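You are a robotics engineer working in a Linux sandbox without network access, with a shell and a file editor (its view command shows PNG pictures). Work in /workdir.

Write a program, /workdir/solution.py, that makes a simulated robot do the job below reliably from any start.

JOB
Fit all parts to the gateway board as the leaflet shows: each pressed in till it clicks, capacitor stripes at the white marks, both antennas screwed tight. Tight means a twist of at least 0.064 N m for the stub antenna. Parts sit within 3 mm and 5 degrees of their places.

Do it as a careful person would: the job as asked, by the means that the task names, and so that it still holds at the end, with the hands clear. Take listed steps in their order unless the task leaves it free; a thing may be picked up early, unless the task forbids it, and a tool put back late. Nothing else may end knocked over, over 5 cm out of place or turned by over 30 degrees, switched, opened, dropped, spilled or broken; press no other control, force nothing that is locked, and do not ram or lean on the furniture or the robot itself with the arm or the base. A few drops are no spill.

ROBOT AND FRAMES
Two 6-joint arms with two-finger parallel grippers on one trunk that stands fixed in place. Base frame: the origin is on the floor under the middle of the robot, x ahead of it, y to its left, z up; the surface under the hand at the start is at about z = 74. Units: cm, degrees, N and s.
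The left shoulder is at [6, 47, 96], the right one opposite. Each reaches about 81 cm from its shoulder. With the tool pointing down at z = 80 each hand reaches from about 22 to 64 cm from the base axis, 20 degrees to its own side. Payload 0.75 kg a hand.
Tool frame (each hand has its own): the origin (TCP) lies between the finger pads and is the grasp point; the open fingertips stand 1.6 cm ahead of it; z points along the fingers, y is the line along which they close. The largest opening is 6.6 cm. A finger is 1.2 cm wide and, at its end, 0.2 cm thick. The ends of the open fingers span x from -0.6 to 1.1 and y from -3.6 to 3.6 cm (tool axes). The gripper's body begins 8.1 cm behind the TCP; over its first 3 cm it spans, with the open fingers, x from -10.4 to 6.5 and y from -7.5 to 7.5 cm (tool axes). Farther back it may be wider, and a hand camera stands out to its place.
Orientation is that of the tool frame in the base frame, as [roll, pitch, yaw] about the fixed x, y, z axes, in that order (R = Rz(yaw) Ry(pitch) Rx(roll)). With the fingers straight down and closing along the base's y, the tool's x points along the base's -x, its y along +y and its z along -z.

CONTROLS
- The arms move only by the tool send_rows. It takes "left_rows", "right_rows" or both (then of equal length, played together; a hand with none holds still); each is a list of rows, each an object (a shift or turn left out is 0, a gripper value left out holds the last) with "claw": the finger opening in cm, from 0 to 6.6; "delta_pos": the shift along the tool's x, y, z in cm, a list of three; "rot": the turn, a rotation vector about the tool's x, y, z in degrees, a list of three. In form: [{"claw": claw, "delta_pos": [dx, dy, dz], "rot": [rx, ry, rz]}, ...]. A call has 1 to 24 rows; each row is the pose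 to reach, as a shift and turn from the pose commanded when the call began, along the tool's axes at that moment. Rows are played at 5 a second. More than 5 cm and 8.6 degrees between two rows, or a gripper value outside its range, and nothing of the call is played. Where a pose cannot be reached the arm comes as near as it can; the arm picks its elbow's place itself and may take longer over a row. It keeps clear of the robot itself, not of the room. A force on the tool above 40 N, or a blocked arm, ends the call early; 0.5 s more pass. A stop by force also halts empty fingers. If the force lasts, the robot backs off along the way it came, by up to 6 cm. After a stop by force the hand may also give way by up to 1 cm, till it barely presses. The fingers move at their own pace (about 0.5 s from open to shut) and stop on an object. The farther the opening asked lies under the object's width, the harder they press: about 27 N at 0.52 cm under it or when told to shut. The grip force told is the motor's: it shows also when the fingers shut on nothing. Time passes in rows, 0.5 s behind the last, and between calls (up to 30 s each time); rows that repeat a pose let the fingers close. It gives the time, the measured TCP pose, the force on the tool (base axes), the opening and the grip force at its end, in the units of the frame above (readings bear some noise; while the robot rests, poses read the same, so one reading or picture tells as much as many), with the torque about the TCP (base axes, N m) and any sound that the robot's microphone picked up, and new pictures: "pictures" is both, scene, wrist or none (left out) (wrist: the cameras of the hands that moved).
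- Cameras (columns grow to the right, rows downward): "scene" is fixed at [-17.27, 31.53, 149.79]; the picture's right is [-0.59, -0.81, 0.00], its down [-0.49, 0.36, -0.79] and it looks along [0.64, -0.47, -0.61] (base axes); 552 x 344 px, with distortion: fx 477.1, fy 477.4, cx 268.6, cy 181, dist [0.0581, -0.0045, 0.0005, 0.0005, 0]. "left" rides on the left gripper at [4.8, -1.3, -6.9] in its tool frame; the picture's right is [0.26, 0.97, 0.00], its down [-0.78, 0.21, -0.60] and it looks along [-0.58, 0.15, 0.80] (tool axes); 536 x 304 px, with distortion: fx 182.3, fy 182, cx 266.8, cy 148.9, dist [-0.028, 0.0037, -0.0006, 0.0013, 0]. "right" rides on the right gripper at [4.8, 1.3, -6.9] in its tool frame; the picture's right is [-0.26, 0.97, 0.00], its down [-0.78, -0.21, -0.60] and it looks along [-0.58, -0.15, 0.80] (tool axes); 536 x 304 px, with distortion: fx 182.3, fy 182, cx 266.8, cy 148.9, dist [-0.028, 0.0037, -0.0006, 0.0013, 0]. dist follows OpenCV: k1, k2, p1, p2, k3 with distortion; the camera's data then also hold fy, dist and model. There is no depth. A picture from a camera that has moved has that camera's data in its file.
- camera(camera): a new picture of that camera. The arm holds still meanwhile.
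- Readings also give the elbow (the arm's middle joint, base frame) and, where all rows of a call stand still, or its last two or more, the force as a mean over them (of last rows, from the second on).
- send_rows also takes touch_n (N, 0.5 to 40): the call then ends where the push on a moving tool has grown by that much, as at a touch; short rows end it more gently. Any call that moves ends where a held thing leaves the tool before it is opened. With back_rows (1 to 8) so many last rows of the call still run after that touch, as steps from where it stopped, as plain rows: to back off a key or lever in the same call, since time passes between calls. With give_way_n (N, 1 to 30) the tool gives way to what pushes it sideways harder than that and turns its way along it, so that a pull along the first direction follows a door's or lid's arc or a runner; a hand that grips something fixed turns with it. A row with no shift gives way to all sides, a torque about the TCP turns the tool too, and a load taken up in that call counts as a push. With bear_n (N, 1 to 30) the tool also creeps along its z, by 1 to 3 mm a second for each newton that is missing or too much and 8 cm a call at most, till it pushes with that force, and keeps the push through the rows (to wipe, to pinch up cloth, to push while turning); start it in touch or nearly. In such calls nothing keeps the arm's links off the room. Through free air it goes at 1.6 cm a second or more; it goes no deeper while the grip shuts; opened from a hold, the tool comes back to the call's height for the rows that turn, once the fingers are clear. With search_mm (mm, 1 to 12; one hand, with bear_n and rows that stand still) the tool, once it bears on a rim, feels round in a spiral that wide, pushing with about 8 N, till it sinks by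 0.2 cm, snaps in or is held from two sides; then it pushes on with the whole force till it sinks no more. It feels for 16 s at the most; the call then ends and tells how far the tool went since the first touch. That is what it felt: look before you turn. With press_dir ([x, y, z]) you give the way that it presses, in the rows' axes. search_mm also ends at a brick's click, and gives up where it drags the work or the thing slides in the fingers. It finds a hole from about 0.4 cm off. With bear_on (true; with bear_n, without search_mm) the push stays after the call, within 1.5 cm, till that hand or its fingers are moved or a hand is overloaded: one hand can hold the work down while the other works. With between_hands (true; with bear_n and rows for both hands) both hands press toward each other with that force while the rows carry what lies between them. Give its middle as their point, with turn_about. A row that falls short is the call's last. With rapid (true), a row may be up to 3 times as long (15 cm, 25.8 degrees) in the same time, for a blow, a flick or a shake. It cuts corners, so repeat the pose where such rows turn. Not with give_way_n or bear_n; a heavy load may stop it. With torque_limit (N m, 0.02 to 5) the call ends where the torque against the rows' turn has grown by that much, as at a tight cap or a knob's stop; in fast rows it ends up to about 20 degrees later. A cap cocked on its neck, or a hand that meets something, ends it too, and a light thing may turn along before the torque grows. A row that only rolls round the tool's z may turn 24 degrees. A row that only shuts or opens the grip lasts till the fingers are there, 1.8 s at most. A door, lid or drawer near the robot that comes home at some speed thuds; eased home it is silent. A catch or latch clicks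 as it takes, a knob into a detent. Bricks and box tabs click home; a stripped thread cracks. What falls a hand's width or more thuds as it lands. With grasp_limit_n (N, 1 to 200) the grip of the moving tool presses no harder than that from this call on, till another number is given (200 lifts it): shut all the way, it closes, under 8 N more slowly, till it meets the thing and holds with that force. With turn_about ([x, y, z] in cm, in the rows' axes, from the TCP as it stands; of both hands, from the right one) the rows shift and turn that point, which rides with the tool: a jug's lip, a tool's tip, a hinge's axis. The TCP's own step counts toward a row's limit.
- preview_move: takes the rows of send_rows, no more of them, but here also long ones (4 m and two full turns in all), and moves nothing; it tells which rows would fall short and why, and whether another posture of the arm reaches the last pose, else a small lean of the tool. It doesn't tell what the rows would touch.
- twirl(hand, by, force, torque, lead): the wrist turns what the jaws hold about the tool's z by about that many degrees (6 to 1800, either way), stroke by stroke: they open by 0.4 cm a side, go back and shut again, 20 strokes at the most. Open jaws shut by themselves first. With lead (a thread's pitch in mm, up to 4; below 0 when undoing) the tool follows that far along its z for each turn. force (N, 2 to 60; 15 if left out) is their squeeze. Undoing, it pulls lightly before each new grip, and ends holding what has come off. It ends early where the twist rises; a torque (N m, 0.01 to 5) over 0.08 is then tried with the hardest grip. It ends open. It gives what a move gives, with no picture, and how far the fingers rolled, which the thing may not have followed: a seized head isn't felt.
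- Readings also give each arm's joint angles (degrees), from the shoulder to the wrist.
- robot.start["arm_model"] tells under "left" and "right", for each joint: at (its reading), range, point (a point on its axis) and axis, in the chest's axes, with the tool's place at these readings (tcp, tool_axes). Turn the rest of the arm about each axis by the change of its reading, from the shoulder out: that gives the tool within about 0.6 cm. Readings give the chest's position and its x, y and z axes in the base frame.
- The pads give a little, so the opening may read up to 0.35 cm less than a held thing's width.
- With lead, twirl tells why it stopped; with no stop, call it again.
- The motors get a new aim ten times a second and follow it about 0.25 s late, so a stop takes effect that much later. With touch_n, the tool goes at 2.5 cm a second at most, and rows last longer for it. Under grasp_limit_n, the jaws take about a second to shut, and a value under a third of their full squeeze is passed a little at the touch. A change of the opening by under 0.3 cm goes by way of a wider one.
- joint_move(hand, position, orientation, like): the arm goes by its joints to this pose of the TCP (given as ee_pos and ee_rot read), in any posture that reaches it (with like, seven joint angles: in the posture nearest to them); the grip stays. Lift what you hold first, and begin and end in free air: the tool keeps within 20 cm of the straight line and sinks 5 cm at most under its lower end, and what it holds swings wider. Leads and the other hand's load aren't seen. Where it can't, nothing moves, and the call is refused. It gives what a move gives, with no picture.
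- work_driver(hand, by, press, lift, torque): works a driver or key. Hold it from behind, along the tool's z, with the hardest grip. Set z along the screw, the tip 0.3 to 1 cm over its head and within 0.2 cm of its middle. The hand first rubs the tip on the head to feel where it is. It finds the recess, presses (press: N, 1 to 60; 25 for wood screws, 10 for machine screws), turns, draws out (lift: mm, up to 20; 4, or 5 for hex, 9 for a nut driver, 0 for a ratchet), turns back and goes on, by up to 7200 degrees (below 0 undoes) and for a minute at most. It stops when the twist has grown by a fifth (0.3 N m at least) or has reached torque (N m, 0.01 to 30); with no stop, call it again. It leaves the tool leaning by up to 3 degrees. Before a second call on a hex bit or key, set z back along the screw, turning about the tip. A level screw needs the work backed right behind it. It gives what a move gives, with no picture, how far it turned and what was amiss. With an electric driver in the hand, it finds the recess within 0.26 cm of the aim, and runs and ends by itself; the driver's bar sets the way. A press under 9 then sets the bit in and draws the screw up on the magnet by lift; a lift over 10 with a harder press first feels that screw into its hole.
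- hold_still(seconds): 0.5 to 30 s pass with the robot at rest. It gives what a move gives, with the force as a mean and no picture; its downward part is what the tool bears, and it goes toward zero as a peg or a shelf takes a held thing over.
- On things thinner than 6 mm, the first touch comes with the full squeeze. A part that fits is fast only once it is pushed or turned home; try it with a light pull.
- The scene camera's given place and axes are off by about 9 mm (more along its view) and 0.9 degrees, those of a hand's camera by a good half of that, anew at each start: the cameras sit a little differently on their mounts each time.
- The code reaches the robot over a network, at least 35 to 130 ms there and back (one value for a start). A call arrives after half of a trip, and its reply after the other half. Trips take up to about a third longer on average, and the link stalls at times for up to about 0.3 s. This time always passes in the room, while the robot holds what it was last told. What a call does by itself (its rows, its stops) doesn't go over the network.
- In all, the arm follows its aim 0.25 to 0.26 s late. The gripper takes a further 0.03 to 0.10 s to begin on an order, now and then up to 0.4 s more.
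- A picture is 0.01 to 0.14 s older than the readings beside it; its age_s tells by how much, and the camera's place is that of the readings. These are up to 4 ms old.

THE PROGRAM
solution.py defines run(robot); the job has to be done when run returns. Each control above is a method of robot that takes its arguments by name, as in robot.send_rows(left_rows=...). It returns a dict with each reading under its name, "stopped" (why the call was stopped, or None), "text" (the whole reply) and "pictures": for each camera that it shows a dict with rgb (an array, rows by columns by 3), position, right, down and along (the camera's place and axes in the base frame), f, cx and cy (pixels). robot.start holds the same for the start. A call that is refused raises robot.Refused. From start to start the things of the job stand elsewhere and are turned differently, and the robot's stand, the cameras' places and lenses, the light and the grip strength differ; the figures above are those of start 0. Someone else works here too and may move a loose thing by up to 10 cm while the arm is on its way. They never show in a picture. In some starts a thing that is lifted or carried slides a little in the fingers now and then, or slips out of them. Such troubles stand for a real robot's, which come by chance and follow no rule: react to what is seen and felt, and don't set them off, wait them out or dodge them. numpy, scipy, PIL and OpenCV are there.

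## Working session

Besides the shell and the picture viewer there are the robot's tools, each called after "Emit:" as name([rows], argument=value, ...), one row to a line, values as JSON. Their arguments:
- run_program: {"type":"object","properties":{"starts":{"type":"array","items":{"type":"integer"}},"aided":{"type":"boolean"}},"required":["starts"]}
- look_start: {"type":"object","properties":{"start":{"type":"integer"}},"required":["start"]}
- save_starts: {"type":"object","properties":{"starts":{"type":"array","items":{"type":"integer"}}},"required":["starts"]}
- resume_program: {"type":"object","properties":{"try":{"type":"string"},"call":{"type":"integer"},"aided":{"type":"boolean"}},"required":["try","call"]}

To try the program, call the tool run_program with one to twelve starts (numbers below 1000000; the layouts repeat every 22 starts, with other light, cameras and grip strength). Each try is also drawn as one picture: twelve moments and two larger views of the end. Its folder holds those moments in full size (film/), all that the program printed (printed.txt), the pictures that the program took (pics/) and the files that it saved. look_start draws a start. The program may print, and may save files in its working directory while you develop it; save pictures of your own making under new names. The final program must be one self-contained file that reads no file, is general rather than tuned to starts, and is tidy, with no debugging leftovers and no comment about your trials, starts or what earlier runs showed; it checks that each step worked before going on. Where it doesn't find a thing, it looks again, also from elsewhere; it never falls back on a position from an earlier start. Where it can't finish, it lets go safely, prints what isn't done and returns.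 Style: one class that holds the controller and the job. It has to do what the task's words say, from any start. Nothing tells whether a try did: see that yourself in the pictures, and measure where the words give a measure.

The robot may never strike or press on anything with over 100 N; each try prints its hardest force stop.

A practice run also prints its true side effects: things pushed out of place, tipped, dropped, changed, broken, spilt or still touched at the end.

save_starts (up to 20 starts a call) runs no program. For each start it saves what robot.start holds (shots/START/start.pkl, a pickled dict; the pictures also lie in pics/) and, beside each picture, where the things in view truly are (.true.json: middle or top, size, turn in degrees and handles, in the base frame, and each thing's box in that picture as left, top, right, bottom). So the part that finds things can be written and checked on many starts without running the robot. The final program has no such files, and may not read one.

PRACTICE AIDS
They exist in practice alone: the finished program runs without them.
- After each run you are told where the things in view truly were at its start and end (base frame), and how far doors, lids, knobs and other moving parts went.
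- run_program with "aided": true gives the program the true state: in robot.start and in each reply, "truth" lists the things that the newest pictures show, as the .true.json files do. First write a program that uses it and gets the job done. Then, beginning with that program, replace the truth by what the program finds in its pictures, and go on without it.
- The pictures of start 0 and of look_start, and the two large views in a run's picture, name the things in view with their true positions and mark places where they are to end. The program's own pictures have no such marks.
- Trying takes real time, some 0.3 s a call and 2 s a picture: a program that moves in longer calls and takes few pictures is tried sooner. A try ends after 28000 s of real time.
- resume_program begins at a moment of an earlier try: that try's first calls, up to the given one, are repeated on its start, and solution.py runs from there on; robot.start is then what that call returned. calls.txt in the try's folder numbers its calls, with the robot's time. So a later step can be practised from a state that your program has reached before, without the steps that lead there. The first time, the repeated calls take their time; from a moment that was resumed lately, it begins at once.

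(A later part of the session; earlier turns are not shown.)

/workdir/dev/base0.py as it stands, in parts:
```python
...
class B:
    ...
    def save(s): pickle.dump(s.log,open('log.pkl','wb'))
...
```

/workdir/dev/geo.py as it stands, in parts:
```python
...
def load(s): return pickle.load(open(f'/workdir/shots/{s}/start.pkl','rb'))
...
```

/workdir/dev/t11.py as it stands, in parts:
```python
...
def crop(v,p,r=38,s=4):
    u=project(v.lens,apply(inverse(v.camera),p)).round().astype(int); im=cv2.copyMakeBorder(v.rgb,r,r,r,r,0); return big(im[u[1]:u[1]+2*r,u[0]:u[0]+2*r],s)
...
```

```bash
cd /workdir && cat src/p_plan.py src/s_job.py
```

```text
    # ------------------------------------------------------------ planning

    def seat_of(self, kind, socket):
        return self.board @ pose(kind.seat + (*SOCKETS[socket][0], 0))

    def staging_places(self, part, rests):
        """Poses in which a part could be laid down on free mat, to be taken up anew."""
        spots = grid(np.arange(25, 46, 1.5), np.arange(-62, 46, 1.5), TABLE_HEIGHT + 0.3)
        room = np.min([(spots @ o.normals.T + o.heights).max(1) for o in self.obstacles(part)], 0)
        crowded = 6 * np.maximum(6 - room, 0) + 999 * (room < 3.2)
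        chosen = {np.argmin(np.linalg.norm(spots[:, :2] - wish, axis=1) + crowded) for wish in ((30, 0), (35, -30), (36, 25))}
        spins = pose(rotation=about(EZ, np.arange(0, 360, 20)))
        return np.concatenate([pose(spots[i] - 0.3 * EZ) @ spins @ rest for rest in rests for i in chosen])

    def reach_room(self, hand, tools):
        """The room that true tool poses leave the joints, in degrees; beyond reach it falls with the distance."""
        wrists = apply(inverse(self.arms[hand].base), tools[:, :3, 3] - HAND_LENGTH * tools[:, :3, 2])
        beyond = np.linalg.norm(wrists - SHOULDER[hand], axis=1) - UPPER_ARM - FOREARM
        return np.where(beyond > 0, -15 - 5 * beyond, self.posture(hand, tools)[1])

    def awkwardness(self, hand, tools):
        """How ill true tool poses suit an arm for fine work; infinite where it cannot do it."""
        q, room = self.posture(hand, tools)
        room = np.minimum(room, self.posture(hand, shifted(tools, 3 * EZ))[1])
        reach = np.linalg.norm((tools[:, :3, 3] - SHOULDER[hand])[:, :2], axis=1)
        cants = np.degrees(np.arcsin(np.abs(tools[:, 2, 1]).clip(0, 1)))
        cost = ((slant(tools[:, :3, 2]) / 32) ** 2 + (cants / 14) ** 2 + np.maximum(12 - room, 0) ** 2 / 20
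                + np.maximum(reach - 50, 0) / 8 + np.maximum(25 - np.abs(q[:, 4]), 0) / 5
                + np.maximum(50 - q[:, 2], 0) ** 2 / 100)
        return np.where(room > 2, cost, np.inf)

    def grasp_costs(self, part, places, seated):
        """What it costs each hand to hold a part at each of these places with each of its grasps, before the fingertips' room."""
        kind, grasps = part.kind, grasps_of(part.kind)
        usual = pose([grasp.places[grasp.cost.argmin()] for grasp in grasps], [grasp.axes for grasp in grasps])
        ups, first = places[:, 2, :3], np.arange(len(places)) == 0
        leans = np.degrees(np.arccos(np.clip(-ups @ usual[:, :3, 2].T, -1, 1)))
        cants = np.degrees(np.arcsin(np.abs(ups @ usual[:, :3, 1].T).clip(0, 1)))
        able = np.nonzero((leans < 58) & (cants < np.where(first, 50, 35)[:, None]))
        costs = np.full((2, *leans.shape), np.inf, np.float32)
        for i, hand in enumerate(HANDS):
            costs[i][able] = self.awkwardness(hand, places[able[0]] @ usual[able[1]]) * (1 + 0.5 * seated[able[0]])
        costs[:, 0] += (0 if part.flat else 1) * leans[0] / 20
        if len(kind.bulk) == 2 and kind.name != "heat sink":
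            costs[:, ~first & ~seated & (ups[:, 2] > 0.9)] += TOPPLE_TOLL
        camera_rise = unit((usual @ MOUNT["right"])[:, :3, 3] - kind.height * EZ)[:, 2]
        costs[:, seated] += np.where(camera_rise < 0.55, np.inf, 0) if kind.name == "capacitor" else 3 * (camera_rise < 0.38)
        for p in np.nonzero(first | seated)[0]:
            axes = (places[p] @ usual)[:, :3, :3]
            for setback in self.setbacks_at(kind, places[p]):
                if setback.hand:
                    costs[HANDS.index(setback.hand), p, angle_of(axes @ setback.axes.T) < 25] += 4
            # A part that is seated between the hand and a free socket would be in the way there.
            for gap in (places[seated] - places[p])[:, :3, 3] if seated[p] else ():
                costs[:, p] += 1.6 * np.maximum(axes[:, :, 2] @ gap, 0) * (np.linalg.norm(gap) < 4)
        return costs

    def plan(self, part, sockets):
        """The first carry on the best route of a part into one of these sockets, or with none to a free spot."""
        kind, grasps, obstacles = part.kind, grasps_of(part.kind), self.obstacles(part)
        seats = [(socket, self.seat_of(kind, socket) @ pose(rotation=spin)) for socket in sockets for spin in kind.symmetry[:4]]
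        places = np.array([part.place] + [seat for _, seat in seats] + list(self.staging_places(part, kind.rests)))
        seated = (np.arange(len(places)) > 0) & (np.arange(len(places)) <= len(seats))
        costs, checked, best = self.grasp_costs(part, places, seated), {}, Record(cost=np.inf, carry=None)

        @functools.cache
        def snugness(p, g):
            own = [placed(body, places[p]) for body in kind.bulk[1:]]
            return tip_costs(grasps[g], places[p], obstacles + own, 0.12 if seated[p] else 0.02)

        def check(h, g, a, b):
            grasp, hand = grasps[g], HANDS[h]
            rating = grasp.cost + snugness(a, g) + snugness(b, g)
            hold = pose(grasp.places[rating.argmin()], grasp.axes)
            openings = [self.free_opening(hand, places[p] @ hold, grasp.width, obstacles) if np.isfinite(rating.min())
                        else grasp.width if np.isfinite(snugness(p, g).min()) else None for p in (a, b)]
            for p, opening in zip((a, b), openings):
                if opening is None:
                    costs[h, p, g] = np.inf
            if None not in openings:
                cramped = 0.5 - self.room_on_board(hand, places[b] @ hold, grasp.width) if seated[b] else 0
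                costs[h, b if a == 0 and not seated[b] else a, g] += rating.min() + 2 * (openings[0] < grasp.width + 1) + 10 * cramped
                checked[h, g, a, b] = Record(hand=hand, hold=hold, width=grasp.width, opening=openings[0], release=openings[1],
                                             goal=places[b], socket=seats[b - 1][0] if seated[b] else None, rough=False)

        def total(route):
            return sum(costs[h, a, g] + costs[h, b, g] + REGRASP_TOLL for h, g, a, b in route)

        for margin in np.arange(0.01, 8, 0.01):
            route = cheapest_route(costs, seated if sockets else np.arange(len(places)) > 0, REGRASP_TOLL)
            if route is None or total(route) > best.cost - margin:
                break
            for carry in set(route) - set(checked):
                check(*carry)
            if set(route) <= set(checked) and total(route) < best.cost:
                best = Record(cost=total(route), carry=checked[route[0]])
        return best.carry

    def room_on_board(self, hand, tool, width):
        """How far a hand at this pose stays from the seated parts, up to half a cm."""
        neighbours = [placed(body, part.place) for part in self.seated() for body in part.kind.bulk]
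        return clearance(tool[None], *hand_skin(self.arms[hand].mount, width), neighbours, 0.5)[0]

    def free_opening(self, hand, tool, width, obstacles):
        """The opening with which a hand comes down to this pose well between the part and its neighbours, or None."""
        tools = shifted(tool, np.outer([0, 1.5], way_in(tool)))

        def free(extra):
            return clearance(tools, *hand_skin(self.arms[hand].mount, min(width + extra, OPEN)), obstacles, 0.5).min() > -0.01

        steps = len(list(itertools.takewhile(free, (0, 0.5, 0.9, 1.4, 1.9))))
        if steps > 1 and self.posture(hand, tools)[1].min() > 1:
            return min(width + (0.5, 0.7, 1.05, 1.4)[steps - 2], OPEN)
        return None

    def plan_snatch(self, part):
        """A rough grasp, askew if need be, for a part that lies where no proper one is possible."""
        kind, obstacles = part.kind, self.obstacles(part)
        points, margins = hand_skin(np.eye(4), 0)
        finger = np.arange(len(FINGER_SKIN))

        def holds(hand, start, steps):
            axes = turn(steps[:, :3]) @ start
            spans = kind.hull.vertices @ axes[:, :, 1].T
            tips = kind.bulk[0].vertices.mean(0) + (axes[:, :, ::2] @ steps[:, 3:, None])[..., 0]
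            tips += axes[:, :, 1] * ((spans.min(0) + spans.max(0)) / 2 - (tips * axes[:, :, 1]).sum(1))[:, None]
            hold, opening = pose(tips, axes) @ pose(-FINGERTIP), np.ptp(spans, axis=0) + 0.8
            tools = part.place @ hold
            room = clearance(tools, *(rows[2 * len(finger):] for rows in hand_skin(self.arms[hand].mount, 0)), obstacles, 0.3)
            for side in (1, -1):
                room = np.minimum(room, clearance(tools @ pose(np.outer(side * opening / 2, EY)), points[finger] * (1, side, 1),
                                                  margins[finger], obstacles, 0.3))
            flaws = (np.maximum(-room, 0) + np.maximum(opening - OPEN, 0) + np.maximum(4 - self.reach_room(hand, tools), 0) / 10)
            cost = askew_cost(kind, hold) + (np.abs(tools[:, 2, 1]) / 0.3) ** 2 + 3 * (0.3 - room) + 60 * flaws
            for setback in self.setbacks_at(kind, part.place):
                cost += 4 * (setback.hand == hand and angle_of(tools[:, :3, :3] @ setback.axes.T) < 20)
            return cost, hold, opening, flaws

        options = []
        for hand in HANDS:
            starts = part.place[:3, :3].T @ ATTITUDES
            starts = starts[self.posture(hand, pose(middle_of(kind, part.place), ATTITUDES) @ pose(-FINGERTIP))[1] > 0]
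            if len(starts):
                for start in starts[np.argsort(holds(hand, starts, np.tile([0, 0, 0, 0, 0.2], (len(starts), 1)))[0])[:6]]:
                    step = best_of(lambda steps: -holds(hand, start, steps)[0], (8, 8, 8, 0.4, 0.4), 8, 80, self.rng)[0]
                    cost, hold, opening, flaws = (value[0] for value in holds(hand, start, step[None]))
                    if flaws < 0.08 and cost < 30:
                        options.append(Record(cost=cost, hand=hand, hold=hold, opening=min(opening, OPEN), rough=True,
                                              width=np.ptp(kind.bulk[0].vertices, axis=0)[np.abs(hold[:3, 1]).argmax()]))
        return min(options, key=lambda option: option.cost, default=None)


    # ------------------------------------------------------------ the job

    def seated(self):
        return [part for part in self.parts if part.state == "seated"]

    def free_sockets(self, kind):
        return [socket for socket in kind.sockets if all(part.socket != socket for part in self.seated())]

    def setbacks_at(self, kind, place):
        """What has gone wrong before with a part at this place."""
        return [setback for setback in self.setbacks if np.linalg.norm(setback.point - middle_of(kind, place)) < 1.5]

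    def open_sockets(self, kind):
        """The free sockets for a kind of part that have not been tried too often."""
        return [socket for socket in self.free_sockets(kind) if len(self.setbacks_at(kind, self.seat_of(kind, socket))) < 7]

    def prepare(self):
        """Finds the station, calibrates both arms on it and looks over the bench."""
        self.locate_station()
        self.calibrate_arm("right", [(0, 0, 1.5), (0, -3, 1.5), (0, 4, 1.5), (0, -8, 1.5), (-3, 8, 1.5), (3, -3, 1.5),
                                     (-3, 0, 1.5), (3, 8, 1.5)])
        self.calibrate_arm("left", [(0, 14, 1), (0, 12, 1), (0, 10, 1), (0, 14, 1), (2, 20, 0), (2, 30, 0)])
        self.perceive(self.sweep(self.bench_spots(), 28))

    def next_part(self, kinds):
        """The most promising loose part of one of these kinds, or else one that may turn out to be such."""
        def setbacks(part):
            return len(self.setbacks_at(part.kind, part.place))

        colours = [colour for family in FAMILIES for kind in kinds if kind.colour in family for colour in family]
        loose = [part for part in self.parts if part.state == "loose" and setbacks(part) < 6]
        likely = [part for part in loose if any(part.kind is kind for kind in kinds)]
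        likely = likely or [part for part in loose if part.kind.colour in colours and not part.examined]
        return min(likely, key=lambda part: setbacks(part) - part.examined / 2 - part.match / 4, default=None)

    def search(self, kinds, thorough):
        """Looks for missing parts: near where one has vanished, or else everywhere, and then with a fresh mind."""
        bench, board = self.bench_spots(), apply(self.station, grid(np.arange(-7.5, 8, 3), np.arange(-13.5, 14, 3), 1))
        if self.vacated:
            point = self.vacated.pop()
            bench, board = (spots[np.linalg.norm(spots - point, axis=1) < 12] for spots in (bench, board))
        elif thorough:
            self.setbacks.clear()
            for part in self.parts:
                part.examined = False
        self.perceive(self.sweep(bench, 21))
        if not self.next_part(kinds):
            self.perceive(self.sweep(board, 17), board_too=True)

    def advance(self, part, sockets):
        """Takes a loose part one stage on: a close look, a carry to a better place, or into one of these sockets."""
        setback = Record(point=middle_of(part.kind, part.place), hand=None)
        failures = sum(earlier.hand is not None for earlier in self.setbacks_at(part.kind, part.place))
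        self.setbacks.append(setback)
        if not part.examined:
            if any(found.examined for found in self.examine(part)):
                self.setbacks.pop()
            return
        # The ends of a leaning fuse are easily mistaken, so it is laid flat first.
        goals = sockets if part.flat or "fuse" not in part.kind.name else []
        first = 1 if part.kind.name in ("relay", "capacitor") else 2
        plans = [lambda: self.plan(part, goals[:first]), lambda: goals[first:] and self.plan(part, goals[first:]),
                 lambda: self.plan_snatch(part)]
        carry = next(filter(None, (plan() for plan in (plans[::-1] if failures % 3 == 2 else plans))), None)
        if carry is None:
            part.examined = False
            return self.make_room(part) if sockets else None
        setback.hand, setback.axes = carry.hand, (part.place @ carry.hold)[:3, :3]
        earlier = self.setbacks_at(part.kind, part.place)
        self.pick(part, carry)
        self.setbacks = [setback for setback in self.setbacks if all(setback is not other for other in earlier)]
        if carry.rough:
            self.put_aside(carry.hand)
        elif carry.socket is None:
            self.lay_down(part, carry)
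        else:
            self.insert(part, carry)

    def make_room(self, part):
        """Takes away the nearest loose neighbour of a part that cannot be grasped."""
        def nearest():
            distances = {np.linalg.norm((other.place - part.place)[:3, 3]): other
                         for other in self.others(part) if other.state == "loose"}
            if min(distances, default=99) > 10:
                raise Trouble("no way to grasp the %s" % part.kind.name)
            return distances[min(distances)]

        if not nearest().examined:
            self.advance(nearest(), [])
        self.advance(nearest(), [])

    def give_up(self, hand):
        """Lowers the held part as far as there is room, and lets go of it."""
        arm, tools = self.arms[hand], shifted(self.tool(hand), np.outer(np.arange(0, 40, 0.5), -EZ))
        room = clearance(tools, *self.hand_points(hand), self.obstacles())
        path = self.straight_path(hand, arm.q, tools[max(np.argmax(room < 0.3) - 1, 0)], 2)
        with contextlib.suppress(Trouble):
            self.follow(hand, [arm.q] if path is None else path)
        if arm.held:
            self.place_of(arm.held)
            self.forget(arm.held)
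        self.let_go(hand, arm.width + 1)

    def recover(self):
        """After trouble: eases the arms, lifts them clear and lays down what they hold."""
        for hand, arm in self.arms.items():
            self.board_in_doubt |= self.station is not None and self.on_board(self.tool(hand)[:3, 3])
            for last_try in (False, False, False, True):
                try:
                    if arm.held and last_try:
                        self.give_up(hand)
                    shut = arm.claw <= max(arm.width - 0.3, 0)
                    if arm.held or shut or not arm.in_step:
                        self.rest(hand, arm.width + 1 if shut and not arm.held else None)
                        self.lift(hand, 2.5)
                    if arm.held:
                        self.put_aside(hand)
                    break
                except (Trouble, self.robot.Refused) as trouble:
                    self.note(trouble)

    def note(self, trouble):
        print("At %.0f s: %s." % (self.reply["clock"], trouble))

    def attempt(self, action, *arguments):
        """Does something and recovers if it goes wrong; tells whether it went well."""
        try:
            action(*arguments)
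            return True
        except (Trouble, self.robot.Refused) as trouble:
            self.note(trouble)
            self.recover()
            return False

    def fit_step(self, kinds):
        """Does one step of the leaflet, as far as it can be done; a part of an earlier step that comes out goes back first."""
        earlier = list(itertools.takewhile(lambda kind: kind is not kinds[0], MODELS))
        sweeps, self.setbacks = 0, []
        for _ in range(25 + 15 * sum(len(kind.sockets) for kind in kinds)):
            if self.board_in_doubt:
                self.attempt(self.check_board)
            slack = [part for part in self.seated() if not part.fast and part.tries < 4]
            wanted = [kind for kind in kinds if self.open_sockets(kind)]
            part = self.next_part(wanted)
            if self.reply["clock"] > TIME_LIMIT:
                return
            if slack:
                slack[0].tries += 1
                self.attempt(self.tighten if slack[0].kind.name == "antenna" else self.press_top, slack[0])
                if any(kind is slack[0].kind for kind in earlier) and self.free_sockets(slack[0].kind):
                    self.fit_step([slack[0].kind])
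            elif part:
                self.attempt(self.advance, part, self.open_sockets(part.kind))
            elif wanted and sweeps < 4:
                sweeps += not self.vacated
                self.attempt(self.search, wanted, sweeps > 1)
            else:
                return

    def work(self):
        """The whole job; ends with the hands empty and clear, and says what is not done."""
        if any(self.attempt(self.prepare) for _ in range(3)):
            for last_round, kinds in itertools.product((False, True), STEPS):
                self.fit_step(kinds)
                any(self.attempt(self.inspect, kinds, last_round) for _ in range(3))
            for hand in HANDS:
                any(self.attempt(self.park, hand) for _ in range(3))
        undone = ["%s in %s" % (kind.name, socket) for kind in MODELS for socket in self.free_sockets(kind)]
        undone += ["tightening of " + part.socket for part in self.seated() if not part.fast]
        undone += ["straightening of " + part.socket for part in self.seated() if part.askew]
        undone += ["putting the board back in its carrier"] * int(self.board_is_out())
        print("Not done: %s." % ", ".join(undone) if undone else "All parts clicked in, and both antennas are tight.")
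```

```bash
cd /workdir && cat src/e_plan.py; sed -n 1,150p src/q_handle.py; ls runs/033_start75/pics | tail -12; ls runs/033_start75/pics | wc -l
```

```text
# ---------------------------------------------------------------- ways to hold a part

FINGERTIP = np.array([0.37, 0, 1.55])
# Points on a finger's gripping face, counted from the fingertip, and the area that each stands for.
PAD = np.array([(x * (0.48 + 0.25 * back) - 0.08 * back, 0, -back) for back in np.arange(0.05, 1.6, 0.15)
                for x in np.linspace(-0.86, 0.86, 7)])
PAD_AREA = 0.021 * (1 - 0.5 * PAD[:, 2]) * np.exp(PAD[:, 2] / 1.2)
TIP_SKIN = FINGER_SKIN[FINGER_SKIN[:, 2] > -1]
# The point between the pads with which an antenna is turned, and its height and width at the nut and at the rod.
STROKE_GRIP = np.array([0.33, 0, 1.15])
ANTENNA_GRIPS = ((0.55, 1.3), (0.72, 1.3), (2.2, 1.0))
STROKE_OPENING, STROKE_STEP = 2.4, 8
THREAD_TURNS = 2.9
# By how much the twist must grow (N m) for an antenna to count as tight.
TIGHT_TWIST = 0.1
# What it costs to lay a part down and take it up anew, against the cost of an awkward grasp.
REGRASP_TOLL = 7
# And what it costs on top of that to stand it on its narrow foot.
TOPPLE_TOLL = 8
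# Sideways shifts that help a pressed part slide down the bevel of its socket.
WIGGLE = 0.08 * np.array([EX, -EX, EY, -EY, 0 * EZ])
# Offsets at which a socket may truly lie from where a part is aimed.
OFFSETS = grid(*[np.linspace(-0.44, 0.44, 23)] * 2, 0)
# The parts that can lean in their sockets, and the measured lean at which they are righted.
LEAN_LIMITS = {"fuse": 5.5, "plug": 5.5, "relay": 4, "capacitor": 2.8, "card": 4}
TIME_LIMIT = 4500


def offset_odds(tool):
    """How likely each offset is; a part can swing between the fingers, but not toward them."""
    along = OFFSETS @ tool[:3, 1]
    return (1 + (np.square(OFFSETS).sum(1) - along ** 2) / 0.12 + along ** 2 / 0.05) ** -2.5


def catches(misses):
    """How likely a part finds its socket if it is set down this far off."""
    return 0.9 * np.exp(-np.square(misses[..., :2]).sum(-1) / 0.018)


def grasps_of(kind):
    """The ways to hold a part: each has the tool's axes, a width, and rated places for the tool (part's frame)."""
    if kind.grasps is None:
        kind.grasps = []
        for heading in range(0, 360, 15 if kind.cylinder else 90):
            spin = about(EZ, heading)
            low, high = (pick(kind.bulk[0].vertices @ spin, 0) for pick in (np.min, np.max))
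            middle, half = (low + high) / 2, (high - low) / 2
            half[0] = 0.3 if kind.cylinder else half[0]
            spans = [np.arange(-int(reach / 0.12), int(reach / 0.12) + 1) * 0.12 for reach in half[::2] + 0.6]
            tips = np.array([(u, 0, z) for u in spans[0] for z in spans[1]])
            for lean in range(-180, 180, 15 if kind.cylinder else 10):
                axes = about(EY, lean) @ DOWN
                spots = tips[:, None] + PAD @ axes.T
                weights = np.clip((half[::2] - np.abs(spots[..., ::2])) / 0.1, 0, 1).prod(2) * PAD_AREA
                area = weights.sum(1) + 1e-6
                centre = (weights[..., None] * spots).sum(1) / area[:, None]
                cost = (8 * np.maximum(1 - area / min(0.8, half[0] * 1.6), 0) ** 2 + 0.6 * np.abs(centre[:, 2])
                        + (30 if kind.cylinder else 7) * np.abs(centre[:, 0]) + 5 * np.maximum(np.abs(tips[:, 2]) - half[2] + 0.2, 0))
                good = np.nonzero((area > 0.09) & (cost < 9))[0]
                kind.grasps.append(Record(axes=spin @ axes, width=2 * half[1], cost=cost[good],
                                          places=(middle + tips[good] - axes @ FINGERTIP) @ spin.T))
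    return kind.grasps


def tip_costs(grasp, place, obstacles, floor_gap):
    """For each place of a grasp, how badly the fingertips lack room round a part that has this pose."""
    tools = place @ pose(grasp.places, grasp.axes)
    tips = TIP_SKIN + (grasp.width / 2 + 0.25) * EY
    room = clearance(tools, np.r_[tips, tips @ MIRROR], np.zeros(2 * len(tips)), obstacles, 0.4)
    return np.where(room < floor_gap, np.inf, 12 * (0.4 - room) ** 2 + 2 * (0.4 - room))


def askew_cost(kind, holds):
    """How unsure holds are that need not be square to a part: by their skew and by the pads' share on its body."""
    body, closing = kind.bulk[0], holds[:, :3, 1]
    squareness = closing @ body.planes[:, :3].T
    face = body.planes[squareness.argmax(1)]
    spots = apply(holds, FINGERTIP + PAD) @ body.planes[:, :3].T + body.planes[:, 3]
    reach = -spots / np.where(np.abs(squareness) < 1e-6, 1e-6, squareness)[:, None]
    chords = (np.where(squareness[:, None] > -1e-6, reach, np.inf).min(2)
              - np.where(squareness[:, None] > -1e-6, -np.inf, reach).max(2))
    width = np.ptp(face[:, :3] @ body.vertices.T, axis=1)[:, None]
    area = (np.clip(4 * (chords / width - 0.6), 0, 1) * PAD_AREA).sum(1)
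    off_middle = (inverse(holds) @ np.r_[body.vertices.mean(0), 1])[:, :3] - FINGERTIP + 0.4 * EZ
    return ((slant(-squareness.max(1)[:, None] * EZ) / 18) ** 2 + 25 * np.maximum(1 - area / 0.7, 0) ** 2
            + 2 * np.linalg.norm(off_middle[:, ::2], axis=1) + 3 * closing[:, 2] ** 2)


def way_in(tool):
    """The direction nearest to straight up in which open fingers slide off what lies between them."""
    return unit(EZ - tool[2, 1] * tool[:3, 1])


def cheapest_route(costs, goals, toll):
    """The carries (hand, grasp, from, to) from placement 0 to a goal; costs holds [hand, placement, grasp]."""
    onward = np.where(goals, 0, np.inf)
    levels = []
    for _ in range(4):
        ends = costs + onward[:, None]
        totals = costs + ends.min(1, keepdims=True)
        levels.append((totals, ends))
        onward = np.where(goals, np.inf, totals.min((0, 2)) + toll)
        onward[0] = np.inf
    best = [totals[:, 0].min() for totals, _ in levels]
    if np.isinf(min(best)):
        return None
    route, at = [], 0
    for totals, ends in levels[np.argmin(best)::-1]:
        hand, grasp = np.unravel_index(totals[:, at].argmin(), totals[:, at].shape)
        route.append((hand, grasp, at, ends[hand, :, grasp].argmin()))
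        at = route[-1][3]
    return route
    # ------------------------------------------------------------ handling a part

    def go_over(self, hand, tool, height, **options):
        """Travels to that much short of a true pose, coming down the last stretch straight; gives the view from there."""
        q, room = self.posture(hand, shifted(tool, height * way_in(tool)))
        if room < 0:
            raise Trouble("the %s hand cannot get there" % hand)
        down = self.rise(hand, q, self.tool_at(hand, q)[2, 3] + 1.5)[::-1]
        return self.travel(hand, down[0], down[1:], look=True, **options)

    def lift(self, hand, height, **options):
        """Draws the hand up from where it is."""
        return self.follow(hand, self.rise(hand, self.arms[hand].q, self.tool(hand)[2, 3] + max(height, 0.1), 1.2)[1:], **options)

    def grip(self, part, carry):
        """Shuts the fingers on a part; gives its pose in the hand and the view on the way there."""
        hand, kind, arm = carry.hand, part.kind, self.arms[carry.hand]
        tool, tip = part.place @ carry.hold, pose(FINGERTIP)
        roomy = all(clearance(shifted(tool, 2.5 * way_in(tool))[None], *self.hand_points(hand, width), self.obstacles(), 0.5) >= 0.5
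                    for width in np.linspace(carry.opening, OPEN, 3))
        self.use(hand)
        if arm.claw != (OPEN if roomy else carry.opening):
            self.rest(hand, OPEN if roomy else carry.opening)
        view = self.go_over(hand, tool, 2.5)
        if self.is_gone(part, [view]):
            self.perceive([view])
            raise Trouble("the %s has been moved" % kind.name)
        patches = self.patches_at([view], middle_of(kind, part.place), self.others(part), 3.2)
        if patches:
            prior = np.diag(1 / np.square([0.2, 0.2, 0.05, 0.7, 0.7, 4]))
            part.place = fit_edges(kind, part.place, patches, prior)
        tool, part.examined = part.place @ carry.hold, False
        above = shifted(tool, way_in(tool)) @ tip
        self.rest(hand, carry.opening)
        self.creep(hand, above, tip)
        self.line_up(hand, above, tip, 0.08)
        thin = part.flat and np.ptp(apply(part.place, kind.hull.vertices)[:, 2]) < 0.8
        for attempt in range(3):
            self.creep(hand, shifted(tool, -(0.2 * thin + 0.08 * attempt) * EZ) @ tip, tip, free=not thin)
            if (self.tool(hand) @ tip - tool @ tip)[2, 3] < 0.1:
                break
        if self.on_board(tool[:3, 3]) and (self.tool(hand) @ tip - tool @ tip)[2, 3] > 0.35:
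            self.let_go(hand, carry.opening)
            raise Trouble("the fingers do not get down to the %s" % kind.name)
        self.line_up(hand, tool @ tip, tip, 0.09, free=not thin)
        before = inverse(self.tool(hand)) @ part.place
        self.sounds.clear()
        self.rest(hand, 0 if carry.rough else carry.width - 1)
        if not (arm.width > 0.6 * carry.width if carry.rough else -0.35 < arm.width - carry.width < 0.15):
            self.let_go(hand, carry.opening)
            raise Trouble("the %s is not gripped as it should be" % kind.name)
        return self.centred(hand, part, before), view

    def pick(self, part, carry):
        """Takes a loose part up; from the board only if that stays behind."""
        hand, arm, from_board = carry.hand, self.arms[carry.hand], self.on_board(part.place[:3, 3])
        self.board_in_doubt |= from_board
        part.in_hand, view = self.grip(part, carry)
        if from_board:
            low = self.tool(hand) @ part.in_hand
            if self.board_rose(view, self.lift(hand, 0.8, look=True), low):
                self.creep(hand, low, part.in_hand, free=False)
                self.let_go(hand, carry.opening)
                raise Trouble("the board comes along with the %s" % part.kind.name)
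        part.state, arm.held, part.gripped = "held", part, arm.width
        seen = self.refit_held(hand, self.lift(hand, 3.0, look=True), fresh=True)
        if not carry.rough and not (seen and self.still_suits(part, carry)):
            raise Trouble("the %s does not sit in the hand as planned" % part.kind.name)

    def still_suits(self, part, carry):
        """Whether a carry can be finished with the part held as it is."""
        tool = carry.goal @ inverse(part.in_hand)
        if angle_of(part.in_hand[:3, :3] @ carry.hold[:3, :3]) < 6:
            return True
        carry.release = self.free_opening(carry.hand, tool, carry.width, self.obstacles())
        return carry.release is not None and self.awkwardness(carry.hand, tool[None])[0] < 8

    def centred(self, hand, part, in_hand):
        """A part's pose in the hand once the fingers have squared it up."""
        faces = part.kind.bulk[0].planes[:, :3] @ in_hand[:3, :3].T
        closing = faces[faces[:, 1].argmax()]
        if part.kind.cylinder and abs(in_hand[1, 2]) < 0.7:
            closing = unit(EY - in_hand[1, 2] * in_hand[:3, 2])
        middle = pose(part.kind.bulk[0].vertices.mean(0))
        shift = np.median(self.arms[hand].grip_middles) - (in_hand @ middle)[1, 3]
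        return nudged(in_hand @ middle, np.r_[shift * EY, np.degrees(np.cross(closing, EY))]) @ inverse(middle)

    def refit_held(self, hand, view, fresh=False):
        """Checks how a part sits in the hand: closely after a fresh grasp, later only for a clear slip; tells if it shows."""
        part = self.arms[hand].held
        kind, place, axes = part.kind, view.tool @ part.in_hand, np.kron(np.eye(2), view.tool[:3, :3])
        patches, free = [patch_of(view, middle_of(kind, place), 3.6, doubts=["green"])], axes[:, [0, 2, 4]].T

        def fitted(start, shift, swing):
            prior = axes @ np.diag(1 / np.square([shift, 0.07, shift, 0.2, swing, 0.2])) @ axes.T
            return fit_edges(kind, start, patches, prior)

        def merit(steps):
            return rough_scores(kind, moved(kind, place, steps @ free), patches, 0.06) - np.square(steps / (2, 2, 50)).sum(1)

        near = fitted(place, *((0.06, 0.5) if part.flat else (0.15, 3)))
        far = fitted(moved(kind, place, best_of(merit, np.array([0.3, 0.3, 8]), 5, 100, self.rng)[0] @ free), 0.15, 3)
        (old, most), (new, more) = (fine_score(kind, spot, patches) for spot in (near, far))
        new *= min(most / max(more, 0.1), 1)
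        # A pose that merely hides a glaring face scores better too, so one that shows less must gain more.
        slid = (new > max(old + 0.25 * most + 1.5 * part.flat * max(most - more, 0), 0.45 * most)
                and np.abs(apply(far, kind.hull.vertices) - apply(near, kind.hull.vertices)).max() > 0.25)
        place = far if slid else near if fresh else place
        if kind.name == "capacitor":
            turned, clarity = capacitor_aligned(place, patches)
            part.stripe_seen = clarity > CLEAR_STRIPE or not fresh and part.stripe_seen
            if clarity > CLEAR_STRIPE and (fresh or slid or angle_of(turned[:3, :3] @ place[:3, :3].T) > 8):
                place = turned
        if fresh and part.flat and old > 0.7 * most:
            self.arms[hand].grip_middles.append(apply(inverse(view.tool) @ near, kind.bulk[0].vertices.mean(0))[1])
        before, part.in_hand = part.in_hand, self.centred(hand, part, inverse(view.tool) @ place)
        if not fresh and angle_of(part.in_hand[:3, :3] @ before[:3, :3].T) > 25:
            raise Trouble("the %s has turned in the fingers" % kind.name)
        return not belies(kind, place, patches[0], -0.1)

    def let_go(self, hand, opening, pushing=False):
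        """Opens the fingers where they are, with the arm at ease or still pushing, and draws them up."""
        self.arms[hand].held = None
        if pushing:
            self.send(hand, [self.arms[hand].command], opening)
        else:
            self.rest(hand, opening)
        self.lift(hand, 3.5)

    def lay_down(self, part, carry):
        """Sets the held part down on the mat."""
        hand, kind = carry.hand, part.kind
        self.refit_held(hand, self.go_over(hand, carry.goal @ inverse(part.in_hand), 1.2))
        self.creep(hand, shifted(carry.goal, -0.15 * EZ), part.in_hand, free=False)
        if self.place_of(part)[2, 3] > carry.goal[2, 3] + 0.08:
            self.creep(hand, shifted(carry.goal, -0.25 * EZ), part.in_hand, free=False)
        part.place = laid(kind, self.place_of(part), TABLE_HEIGHT)
        part.state, part.flat, part.examined = "loose", True, False
        self.let_go(hand, carry.release)

    def board_shift(self, view, otherwise=np.eye(4)):
        """The transform from where the board is to where the arm's model has it in the posture of this view."""
        fit = measure_board(view, inverse(self.board) @ view.camera, (0.25, 0.25, 0.1, 0.3, 0.3, 0.5),
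                            self.board_blockers(), self.rng, trays=not self.board_is_out())
        shift, tip = view.camera @ inverse(self.board @ fit.camera), apply(view.tool, FINGERTIP)
        return shift if self.is_clear(fit, 30) and np.linalg.norm(apply(shift, tip) - tip) < 0.6 else otherwise

    def sight_socket(self, part, carry, over):
        """Brings the held part close over its socket; gives the seat as the arm's model has it there, and the view."""
        hand, goal = carry.hand, self.goal_of(part, carry)
965_right.json
965_right.png
967_right.json
967_right.png
974_right.json
974_right.png
976_right.json
976_right.png
977_right.json
977_right.png
989_right.json
989_right.png
510
```

```bash
cd /workdir && grep -nE "^(UPPER_ARM|FOREARM|HAND_LENGTH|SHOULDER|ATTITUDES|LIMITS|.*UPPER_ARM.*=)" solution.py | head; sed -n 95,182p src/a_geo.py; awk '$2>160 && $2<300' runs/033_start98/calls.txt | head -80 | tr '\n' ';'; ls runs/033_start98/pics | grep png | sort -n | head -80 | tr '\n' ' '
```

```text
239:UPPER_ARM, FOREARM, HAND_LENGTH = 30.587, 30.0, 19.975
240:SHOULDER = {"left": np.array([6.0, 47.0, 96.0]), "right": np.array([6.0, -47.0, 96.0])}
280:ATTITUDES = np.array([about(EZ, heading) @ about(EY, lean) @ about(EZ, spin - heading) @ DOWN
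def best_of(score, spread, rounds, count, rng):
    """Cross-entropy search about zero for the parameters with the highest score."""
    mean, cov = np.zeros(len(spread)), np.diag(np.square(spread))
    best, top = mean, -np.inf
    for _ in range(rounds):
        trial = mean + rng.standard_normal((count, len(spread))) @ np.linalg.cholesky(cov).T
        trial[0] = best
        value = score(trial)
        elite = trial[np.argsort(-value)[:max(8, count // 10)]]
        best, top = elite[0], value.max()
        cov = 0.3 * cov + 0.7 * (elite - mean).T @ (elite - mean) / len(elite)
        mean = elite.mean(0)
    return best, top


def least_errors(errors, x, rounds=6):
    """Gauss-Newton fit; errors takes a stack of parameter sets, and large errors count less in later rounds."""
    for i in range(rounds):
        values = errors(x + 1e-4 * np.eye(len(x) + 1, len(x), -1))
        slopes = (values[1:] - values[0]) / 1e-4
        weighted = slopes / np.sqrt(1 + (i > 1) * (values[0] / 2) ** 2)
        x = x - np.linalg.solve(weighted @ slopes.T, weighted @ values[0])
    return x


# ---------------------------------------------------------------- cameras

def project(lens, points):
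    """Pixels of points given in the camera's frame."""
    fx, fy, cx, cy, k1, k2, p1, p2, k3 = lens
    depth = np.maximum(points[..., 2], 0.3)
    x, y = np.clip(points[..., 0] / depth, -3, 3), np.clip(points[..., 1] / depth, -3, 3)
    r2 = x * x + y * y
    gain = 1 + r2 * (k1 + r2 * (k2 + r2 * k3))
    return np.stack([fx * (x * gain + 2 * p1 * x * y + p2 * (r2 + 2 * x * x)) + cx,
                     fy * (y * gain + p1 * (r2 + 2 * y * y) + 2 * p2 * x * y) + cy], -1)


def sight_lines(lens, pixels):
    """Directions in the camera's frame that these pixels look along."""
    matrix = np.array([[lens[0], 0, lens[2]], [0, lens[1], lens[3]], [0, 0, 1]])
    flat = cv2.undistortPoints(np.asarray(pixels, float).reshape(-1, 1, 2), matrix, np.array(lens[4:]))
    return np.c_[flat[:, 0], np.ones(len(flat))]


def lens_of(picture):
    return (picture["f"], picture.get("fy", picture["f"]), picture["cx"], picture["cy"],
            *picture.get("dist", (0.0,) * 5))


def sample(image, pixels):
    """The image's values at fractional pixels."""
    flat = np.asarray(pixels, np.float32).reshape(-1, 2)
    grid = np.resize(flat, (len(flat) // 1024 + 1, 1024, 2))
    values = cv2.remap(image, grid, None, cv2.INTER_LINEAR, borderMode=cv2.BORDER_REPLICATE)
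    return values.reshape(-1, *image.shape[2:])[:len(flat)].reshape(pixels.shape[:-1] + image.shape[2:])


def in_picture(image, pixels, margin=3):
    return ((pixels > margin) & (pixels < np.array(image.shape[1::-1]) - 1 - margin)).all(-1)


def line_normals(lens, points, directions):
    """Pixels of points on lines (camera frame) and the lines' normals in the picture."""
    pixels = project(lens, points)
    ahead = unit(project(lens, points + 0.01 * directions) - pixels)
    return pixels, np.stack([ahead[..., 1], -ahead[..., 0]], -1)


def peak(response, offsets):
    """Where each row of the response is highest, to a fraction of a step, and how high."""
    i = np.clip(response.argmax(1), 1, len(offsets) - 2)
    a, b, c = (response[np.arange(len(i)), i + k] for k in (-1, 0, 1))
    inside = (b >= a) & (b >= c)
    fraction = np.clip(0.5 * (a - c) / np.minimum(a - 2 * b + c, -1e-6), -0.5, 0.5)
    return offsets[i] + fraction * (offsets[1] - offsets[0]), np.where(inside, b, 0)


def across(image, pixels, normals, offsets):
    return sample(image, pixels[:, None] + offsets[:, None] * normals[:, None])


def find_steps(image, pixels, normals, reach):
    """Offsets along the normals of the strongest rise of a one-channel image, and its size."""
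    offsets = np.arange(-reach, reach + 0.01, 0.5)
    rise = across(image, pixels, normals, offsets + 1.0) - across(image, pixels, normals, offsets - 1.0)
    return peak(rise, offsets)

49 165.0 s send_rows;50 170.2 s send_rows;51 175.3 s send_rows;52 180.6 s send_rows;53 187.2 s send_rows;54 188.0 s send_rows;55 189.4 s send_rows;56 190.1 s send_rows;57 191.3 s send_rows;58 192.1 s send_rows;59 192.8 s send_rows;60 194.1 s send_rows;61 195.5 s send_rows;62 199.3 s send_rows;63 200.5 s send_rows;64 201.7 s send_rows;65 202.4 s send_rows;66 203.4 s send_rows;67 204.4 s send_rows;68 205.3 s send_rows;69 206.7 s send_rows;70 208.1 s send_rows;71 212.7 s send_rows;72 214.0 s send_rows;73 217.6 s send_rows;74 221.5 s send_rows;75 222.9 s send_rows;76 224.0 s send_rows;77 225.4 s send_rows;78 226.7 s send_rows;79 228.0 s send_rows;80 232.7 s send_rows;81 237.1 s send_rows;82 238.2 s send_rows;83 239.1 s send_rows;84 239.9 s send_rows;85 240.6 s send_rows;86 241.4 s send_rows;87 242.3 s send_rows;88 243.3 s send_rows;89 244.1 s send_rows;90 245.0 s send_rows;91 246.0 s send_rows;92 247.2 s send_rows;93 248.6 s send_rows;94 253.3 s send_rows;95 254.1 s send_rows;96 259.4 s send_rows;97 263.4 s send_rows;98 268.0 s send_rows;99 271.2 s send_rows;100 274.4 s send_rows;101 281.3 s send_rows;102 285.7 s send_rows;103 289.6 s send_rows;104 293.4 s send_rows;105 296.0 s send_rows;000_left.png 000_right.png 000_scene.png 003_scene.png 004_right.png 005_right.png 008_right.png 009_right.png 012_right.png 015_right.png 017_right.png 018_right.png 023_left.png 026_left.png 029_left.png 032_left.png 035_left.png 036_left.png 039_right.png 040_right.png 041_right.png 043_right.png 044_right.png 046_right.png 047_right.png 049_right.png 050_right.png 051_right.png 053_right.png 054_right.png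 055_right.png 056_right.png 058_right.png 060_left.png 062_left.png 063_left.png 064_left.png 065_left.png 069_right.png 070_right.png 072_right.png 073_right.png 082_right.png 083_right.png 085_right.png 095_right.png 096_right.png 097_right.png 103_right.png 105_right.png 107_right.png 121_right.png 122_right.png 124_left.png 127_left.png 129_right.png 132_right.png 133_right.png 135_right.png 137_right.png 139_right.png 140_right.png 143_right.png 144_right.png 146_right.png 147_right.png 150_right.png 151_right.png 152_right.png 153_right.png 154_right.png 156_right.png 158_right.png 159_right.png 160_right.png 161_right.png 162_right.png 163_right.png 164_right.png 165_right.png 
```

```bash
cd /workdir && python3 - <<'E'
import glob,os,json
from PIL import Image, ImageDraw
S=[20,21,72,73,74,75,77,78,79,80,83,98]
for s in S:
    f=sorted(glob.glob(f'runs/033_start{s}/film/*.png'))[-1]
    print(s,f,Image.open(f).size, [os.path.basename(p) for p in sorted(glob.glob(f'runs/033_start{s}/pics/*.png'),key=lambda p:int(os.path.basename(p).split('_')[0]))[-3:]])
E
cat runs/033_start75/pics/989_right.json
```

```text
20 runs/033_start20/film/11_2131s.png (640, 400) ['1225_right.png', '1227_right.png', '1239_right.png']
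21 runs/033_start21/film/11_2293s.png (640, 400) ['1281_right.png', '1283_right.png', '1293_right.png']
72 runs/033_start72/film/11_2079s.png (640, 400) ['1200_right.png', '1202_right.png', '1216_right.png']
73 runs/033_start73/film/11_2335s.png (640, 400) ['1353_right.png', '1355_right.png', '1367_right.png']
74 runs/033_start74/film/11_1921s.png (640, 400) ['1143_right.png', '1145_right.png', '1158_right.png']
75 runs/033_start75/film/11_2062s.png (640, 400) ['1263_right.png', '1265_right.png', '1275_right.png']
77 runs/033_start77/film/11_2399s.png (640, 400) ['1352_right.png', '1355_right.png', '1365_right.png']
78 runs/033_start78/film/11_2280s.png (640, 400) ['1277_right.png', '1280_right.png', '1292_right.png']
79 runs/033_start79/film/11_2747s.png (640, 400) ['1547_right.png', '1549_right.png', '1559_right.png']
80 runs/033_start80/film/11_2452s.png (640, 400) ['1348_right.png', '1350_right.png', '1365_right.png']
83 runs/033_start83/film/11_2382s.png (640, 400) ['1325_right.png', '1327_right.png', '1338_right.png']
98 runs/033_start98/film/11_3537s.png (640, 400) ['1728_right.png', '1730_right.png', '1743_right.png']
{"position": [53.91, -19.71, 86.04], "right": [-0.9962, 0.0557, 0.0667], "down": [0.0867, 0.5845, 0.8067], "along": [0.006, 0.8094, -0.5871], "f": 182.3, "cx": 266.8, "cy": 148.9, "fy": 182.0, "dist": [-0.028, 0.0037, -0.0006, 0.0013, 0], "model": "radial", "age_s": 0.047}
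```

```bash
cd /workdir && python3 - <<'E'
import glob,os,json,numpy as np,cv2
from PIL import Image, ImageDraw
d='runs/033_start98/pics/'
names=['058_right','069_right','070_right','072_right','073_right','082_right','083_right','085_right','095_right','096_right','097_right','103_right','105_right','107_right','121_right','122_right','129_right','132_right']
W=Image.new('RGB',(536*3,304*6))
for i,n in enumerate(names):
    im=Image.open(d+n+'.png').convert('RGB'); j=json.load(open(d+n+'.json')); dr=ImageDraw.Draw(im)
    R=np.array([j['right'],j['down'],j['along']])
    for p,c in (((65.7,-8.2,74.6),'red'),((74.8,-5.1,74.6),'yellow')):
        v=R@(np.array(p)-j['position'])
        if v[2]>0.5:
            u=(j['f']*v[0]/v[2]+j['cx'],j['f']*v[1]/v[2]+j['cy']); r=j['f']*4/v[2]
            dr.ellipse([u[0]-r,u[1]-r,u[0]+r,u[1]+r],outline=c)
    dr.text((3,3),n+str(j['position']),fill='red')
    W.paste(im,((i%3)*536,(i//3)*304))
W.save('/tmp/can98.png')
E
```

```text
(no output)
```

View /tmp/can98.png

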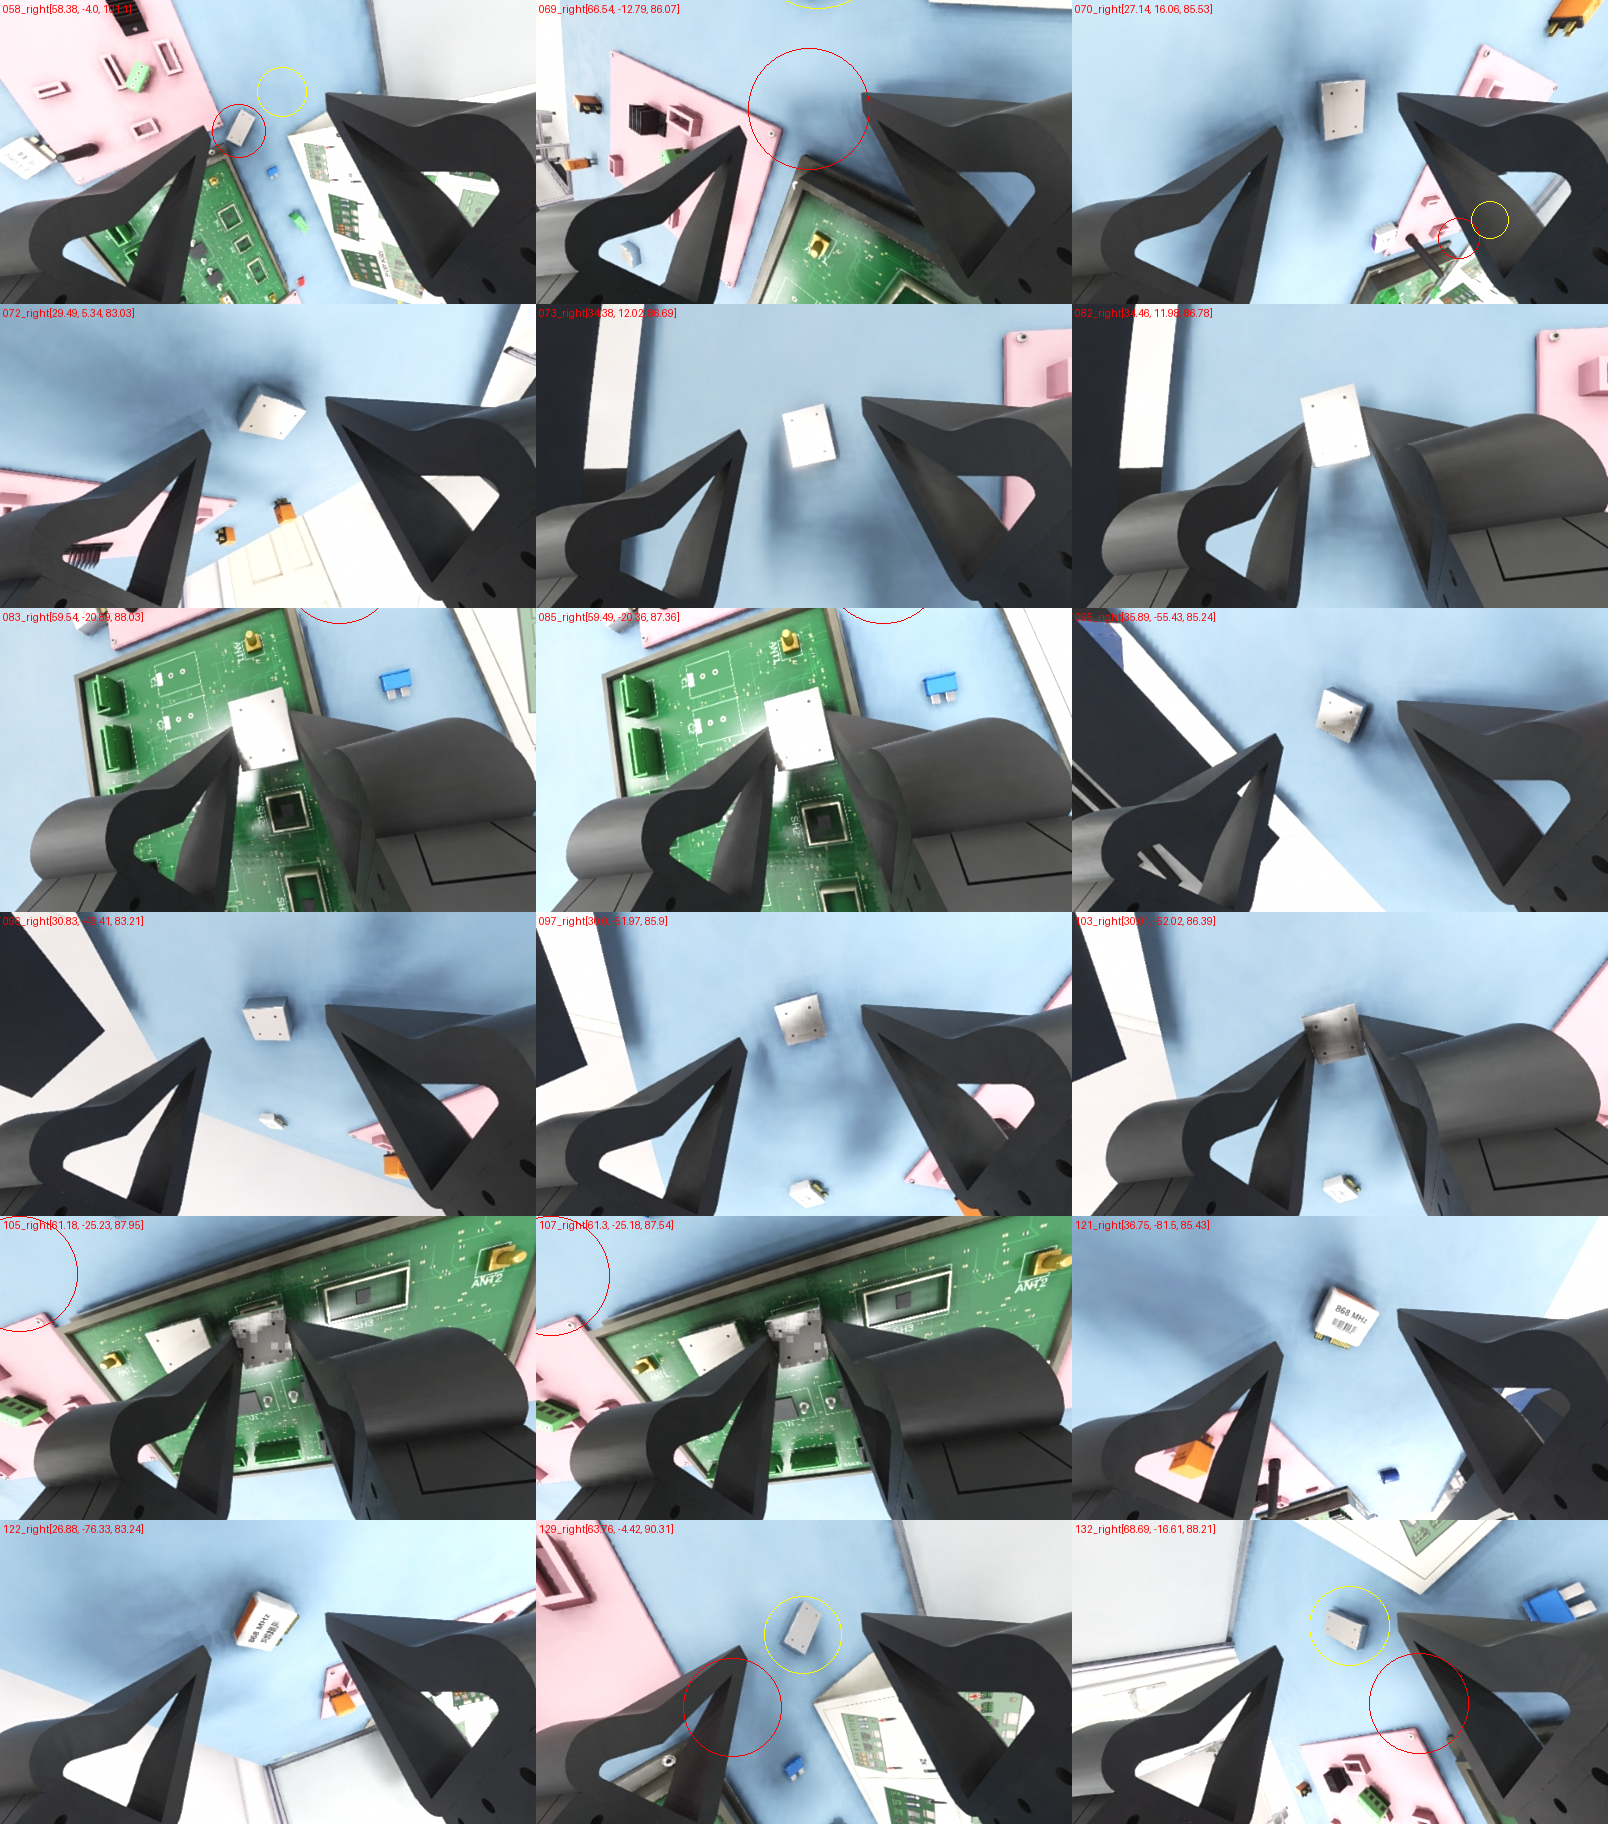

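```bash
cd /workdir && python3 - <<'E'
import glob,os,json,numpy as np,cv2
from PIL import Image, ImageDraw
S=[20,21,72,73,74,75,77,78,79,80,83,98]
W=Image.new('RGB',(536*3,304*4)); V=Image.new('RGB',(536*3,304*4))
for i,s in enumerate(S):
    fs=sorted(glob.glob(f'runs/033_start{s}/pics/*right.png'),key=lambda p:int(os.path.basename(p).split('_')[0]))
    for M,f in ((W,fs[-1]),(V,fs[-2])):
        im=Image.open(f).convert('RGB'); ImageDraw.Draw(im).text((3,3),f'{s} '+os.path.basename(f),fill='red')
        M.paste(im,((i%3)*536,(i//3)*304))
W.save('/tmp/end_a.png'); V.save('/tmp/end_b.png')
Z=Image.new('RGB',(450*4,375*3))
for i,s in enumerate(S):
    im=Image.open(sorted(glob.glob(f'runs/033_start{s}/film/*.png'))[-1]).convert('RGB'); a=np.asarray(im).astype(int)
    m=((a[...,1]>a[...,0]+25)&(a[...,1]>a[...,2]+15)).astype(np.float32)
    b=cv2.blur(m,(61,61)); y,x=np.unravel_index(b.argmax(),b.shape)
    c=im.crop((x-90,y-75,x+90,y+75)).resize((450,375),Image.LANCZOS); ImageDraw.Draw(c).text((3,3),str(s),fill='red')
    Z.paste(c,((i%4)*450,(i//4)*375))
Z.save('/tmp/end_c.png')
E
```

```text
(no output)
```

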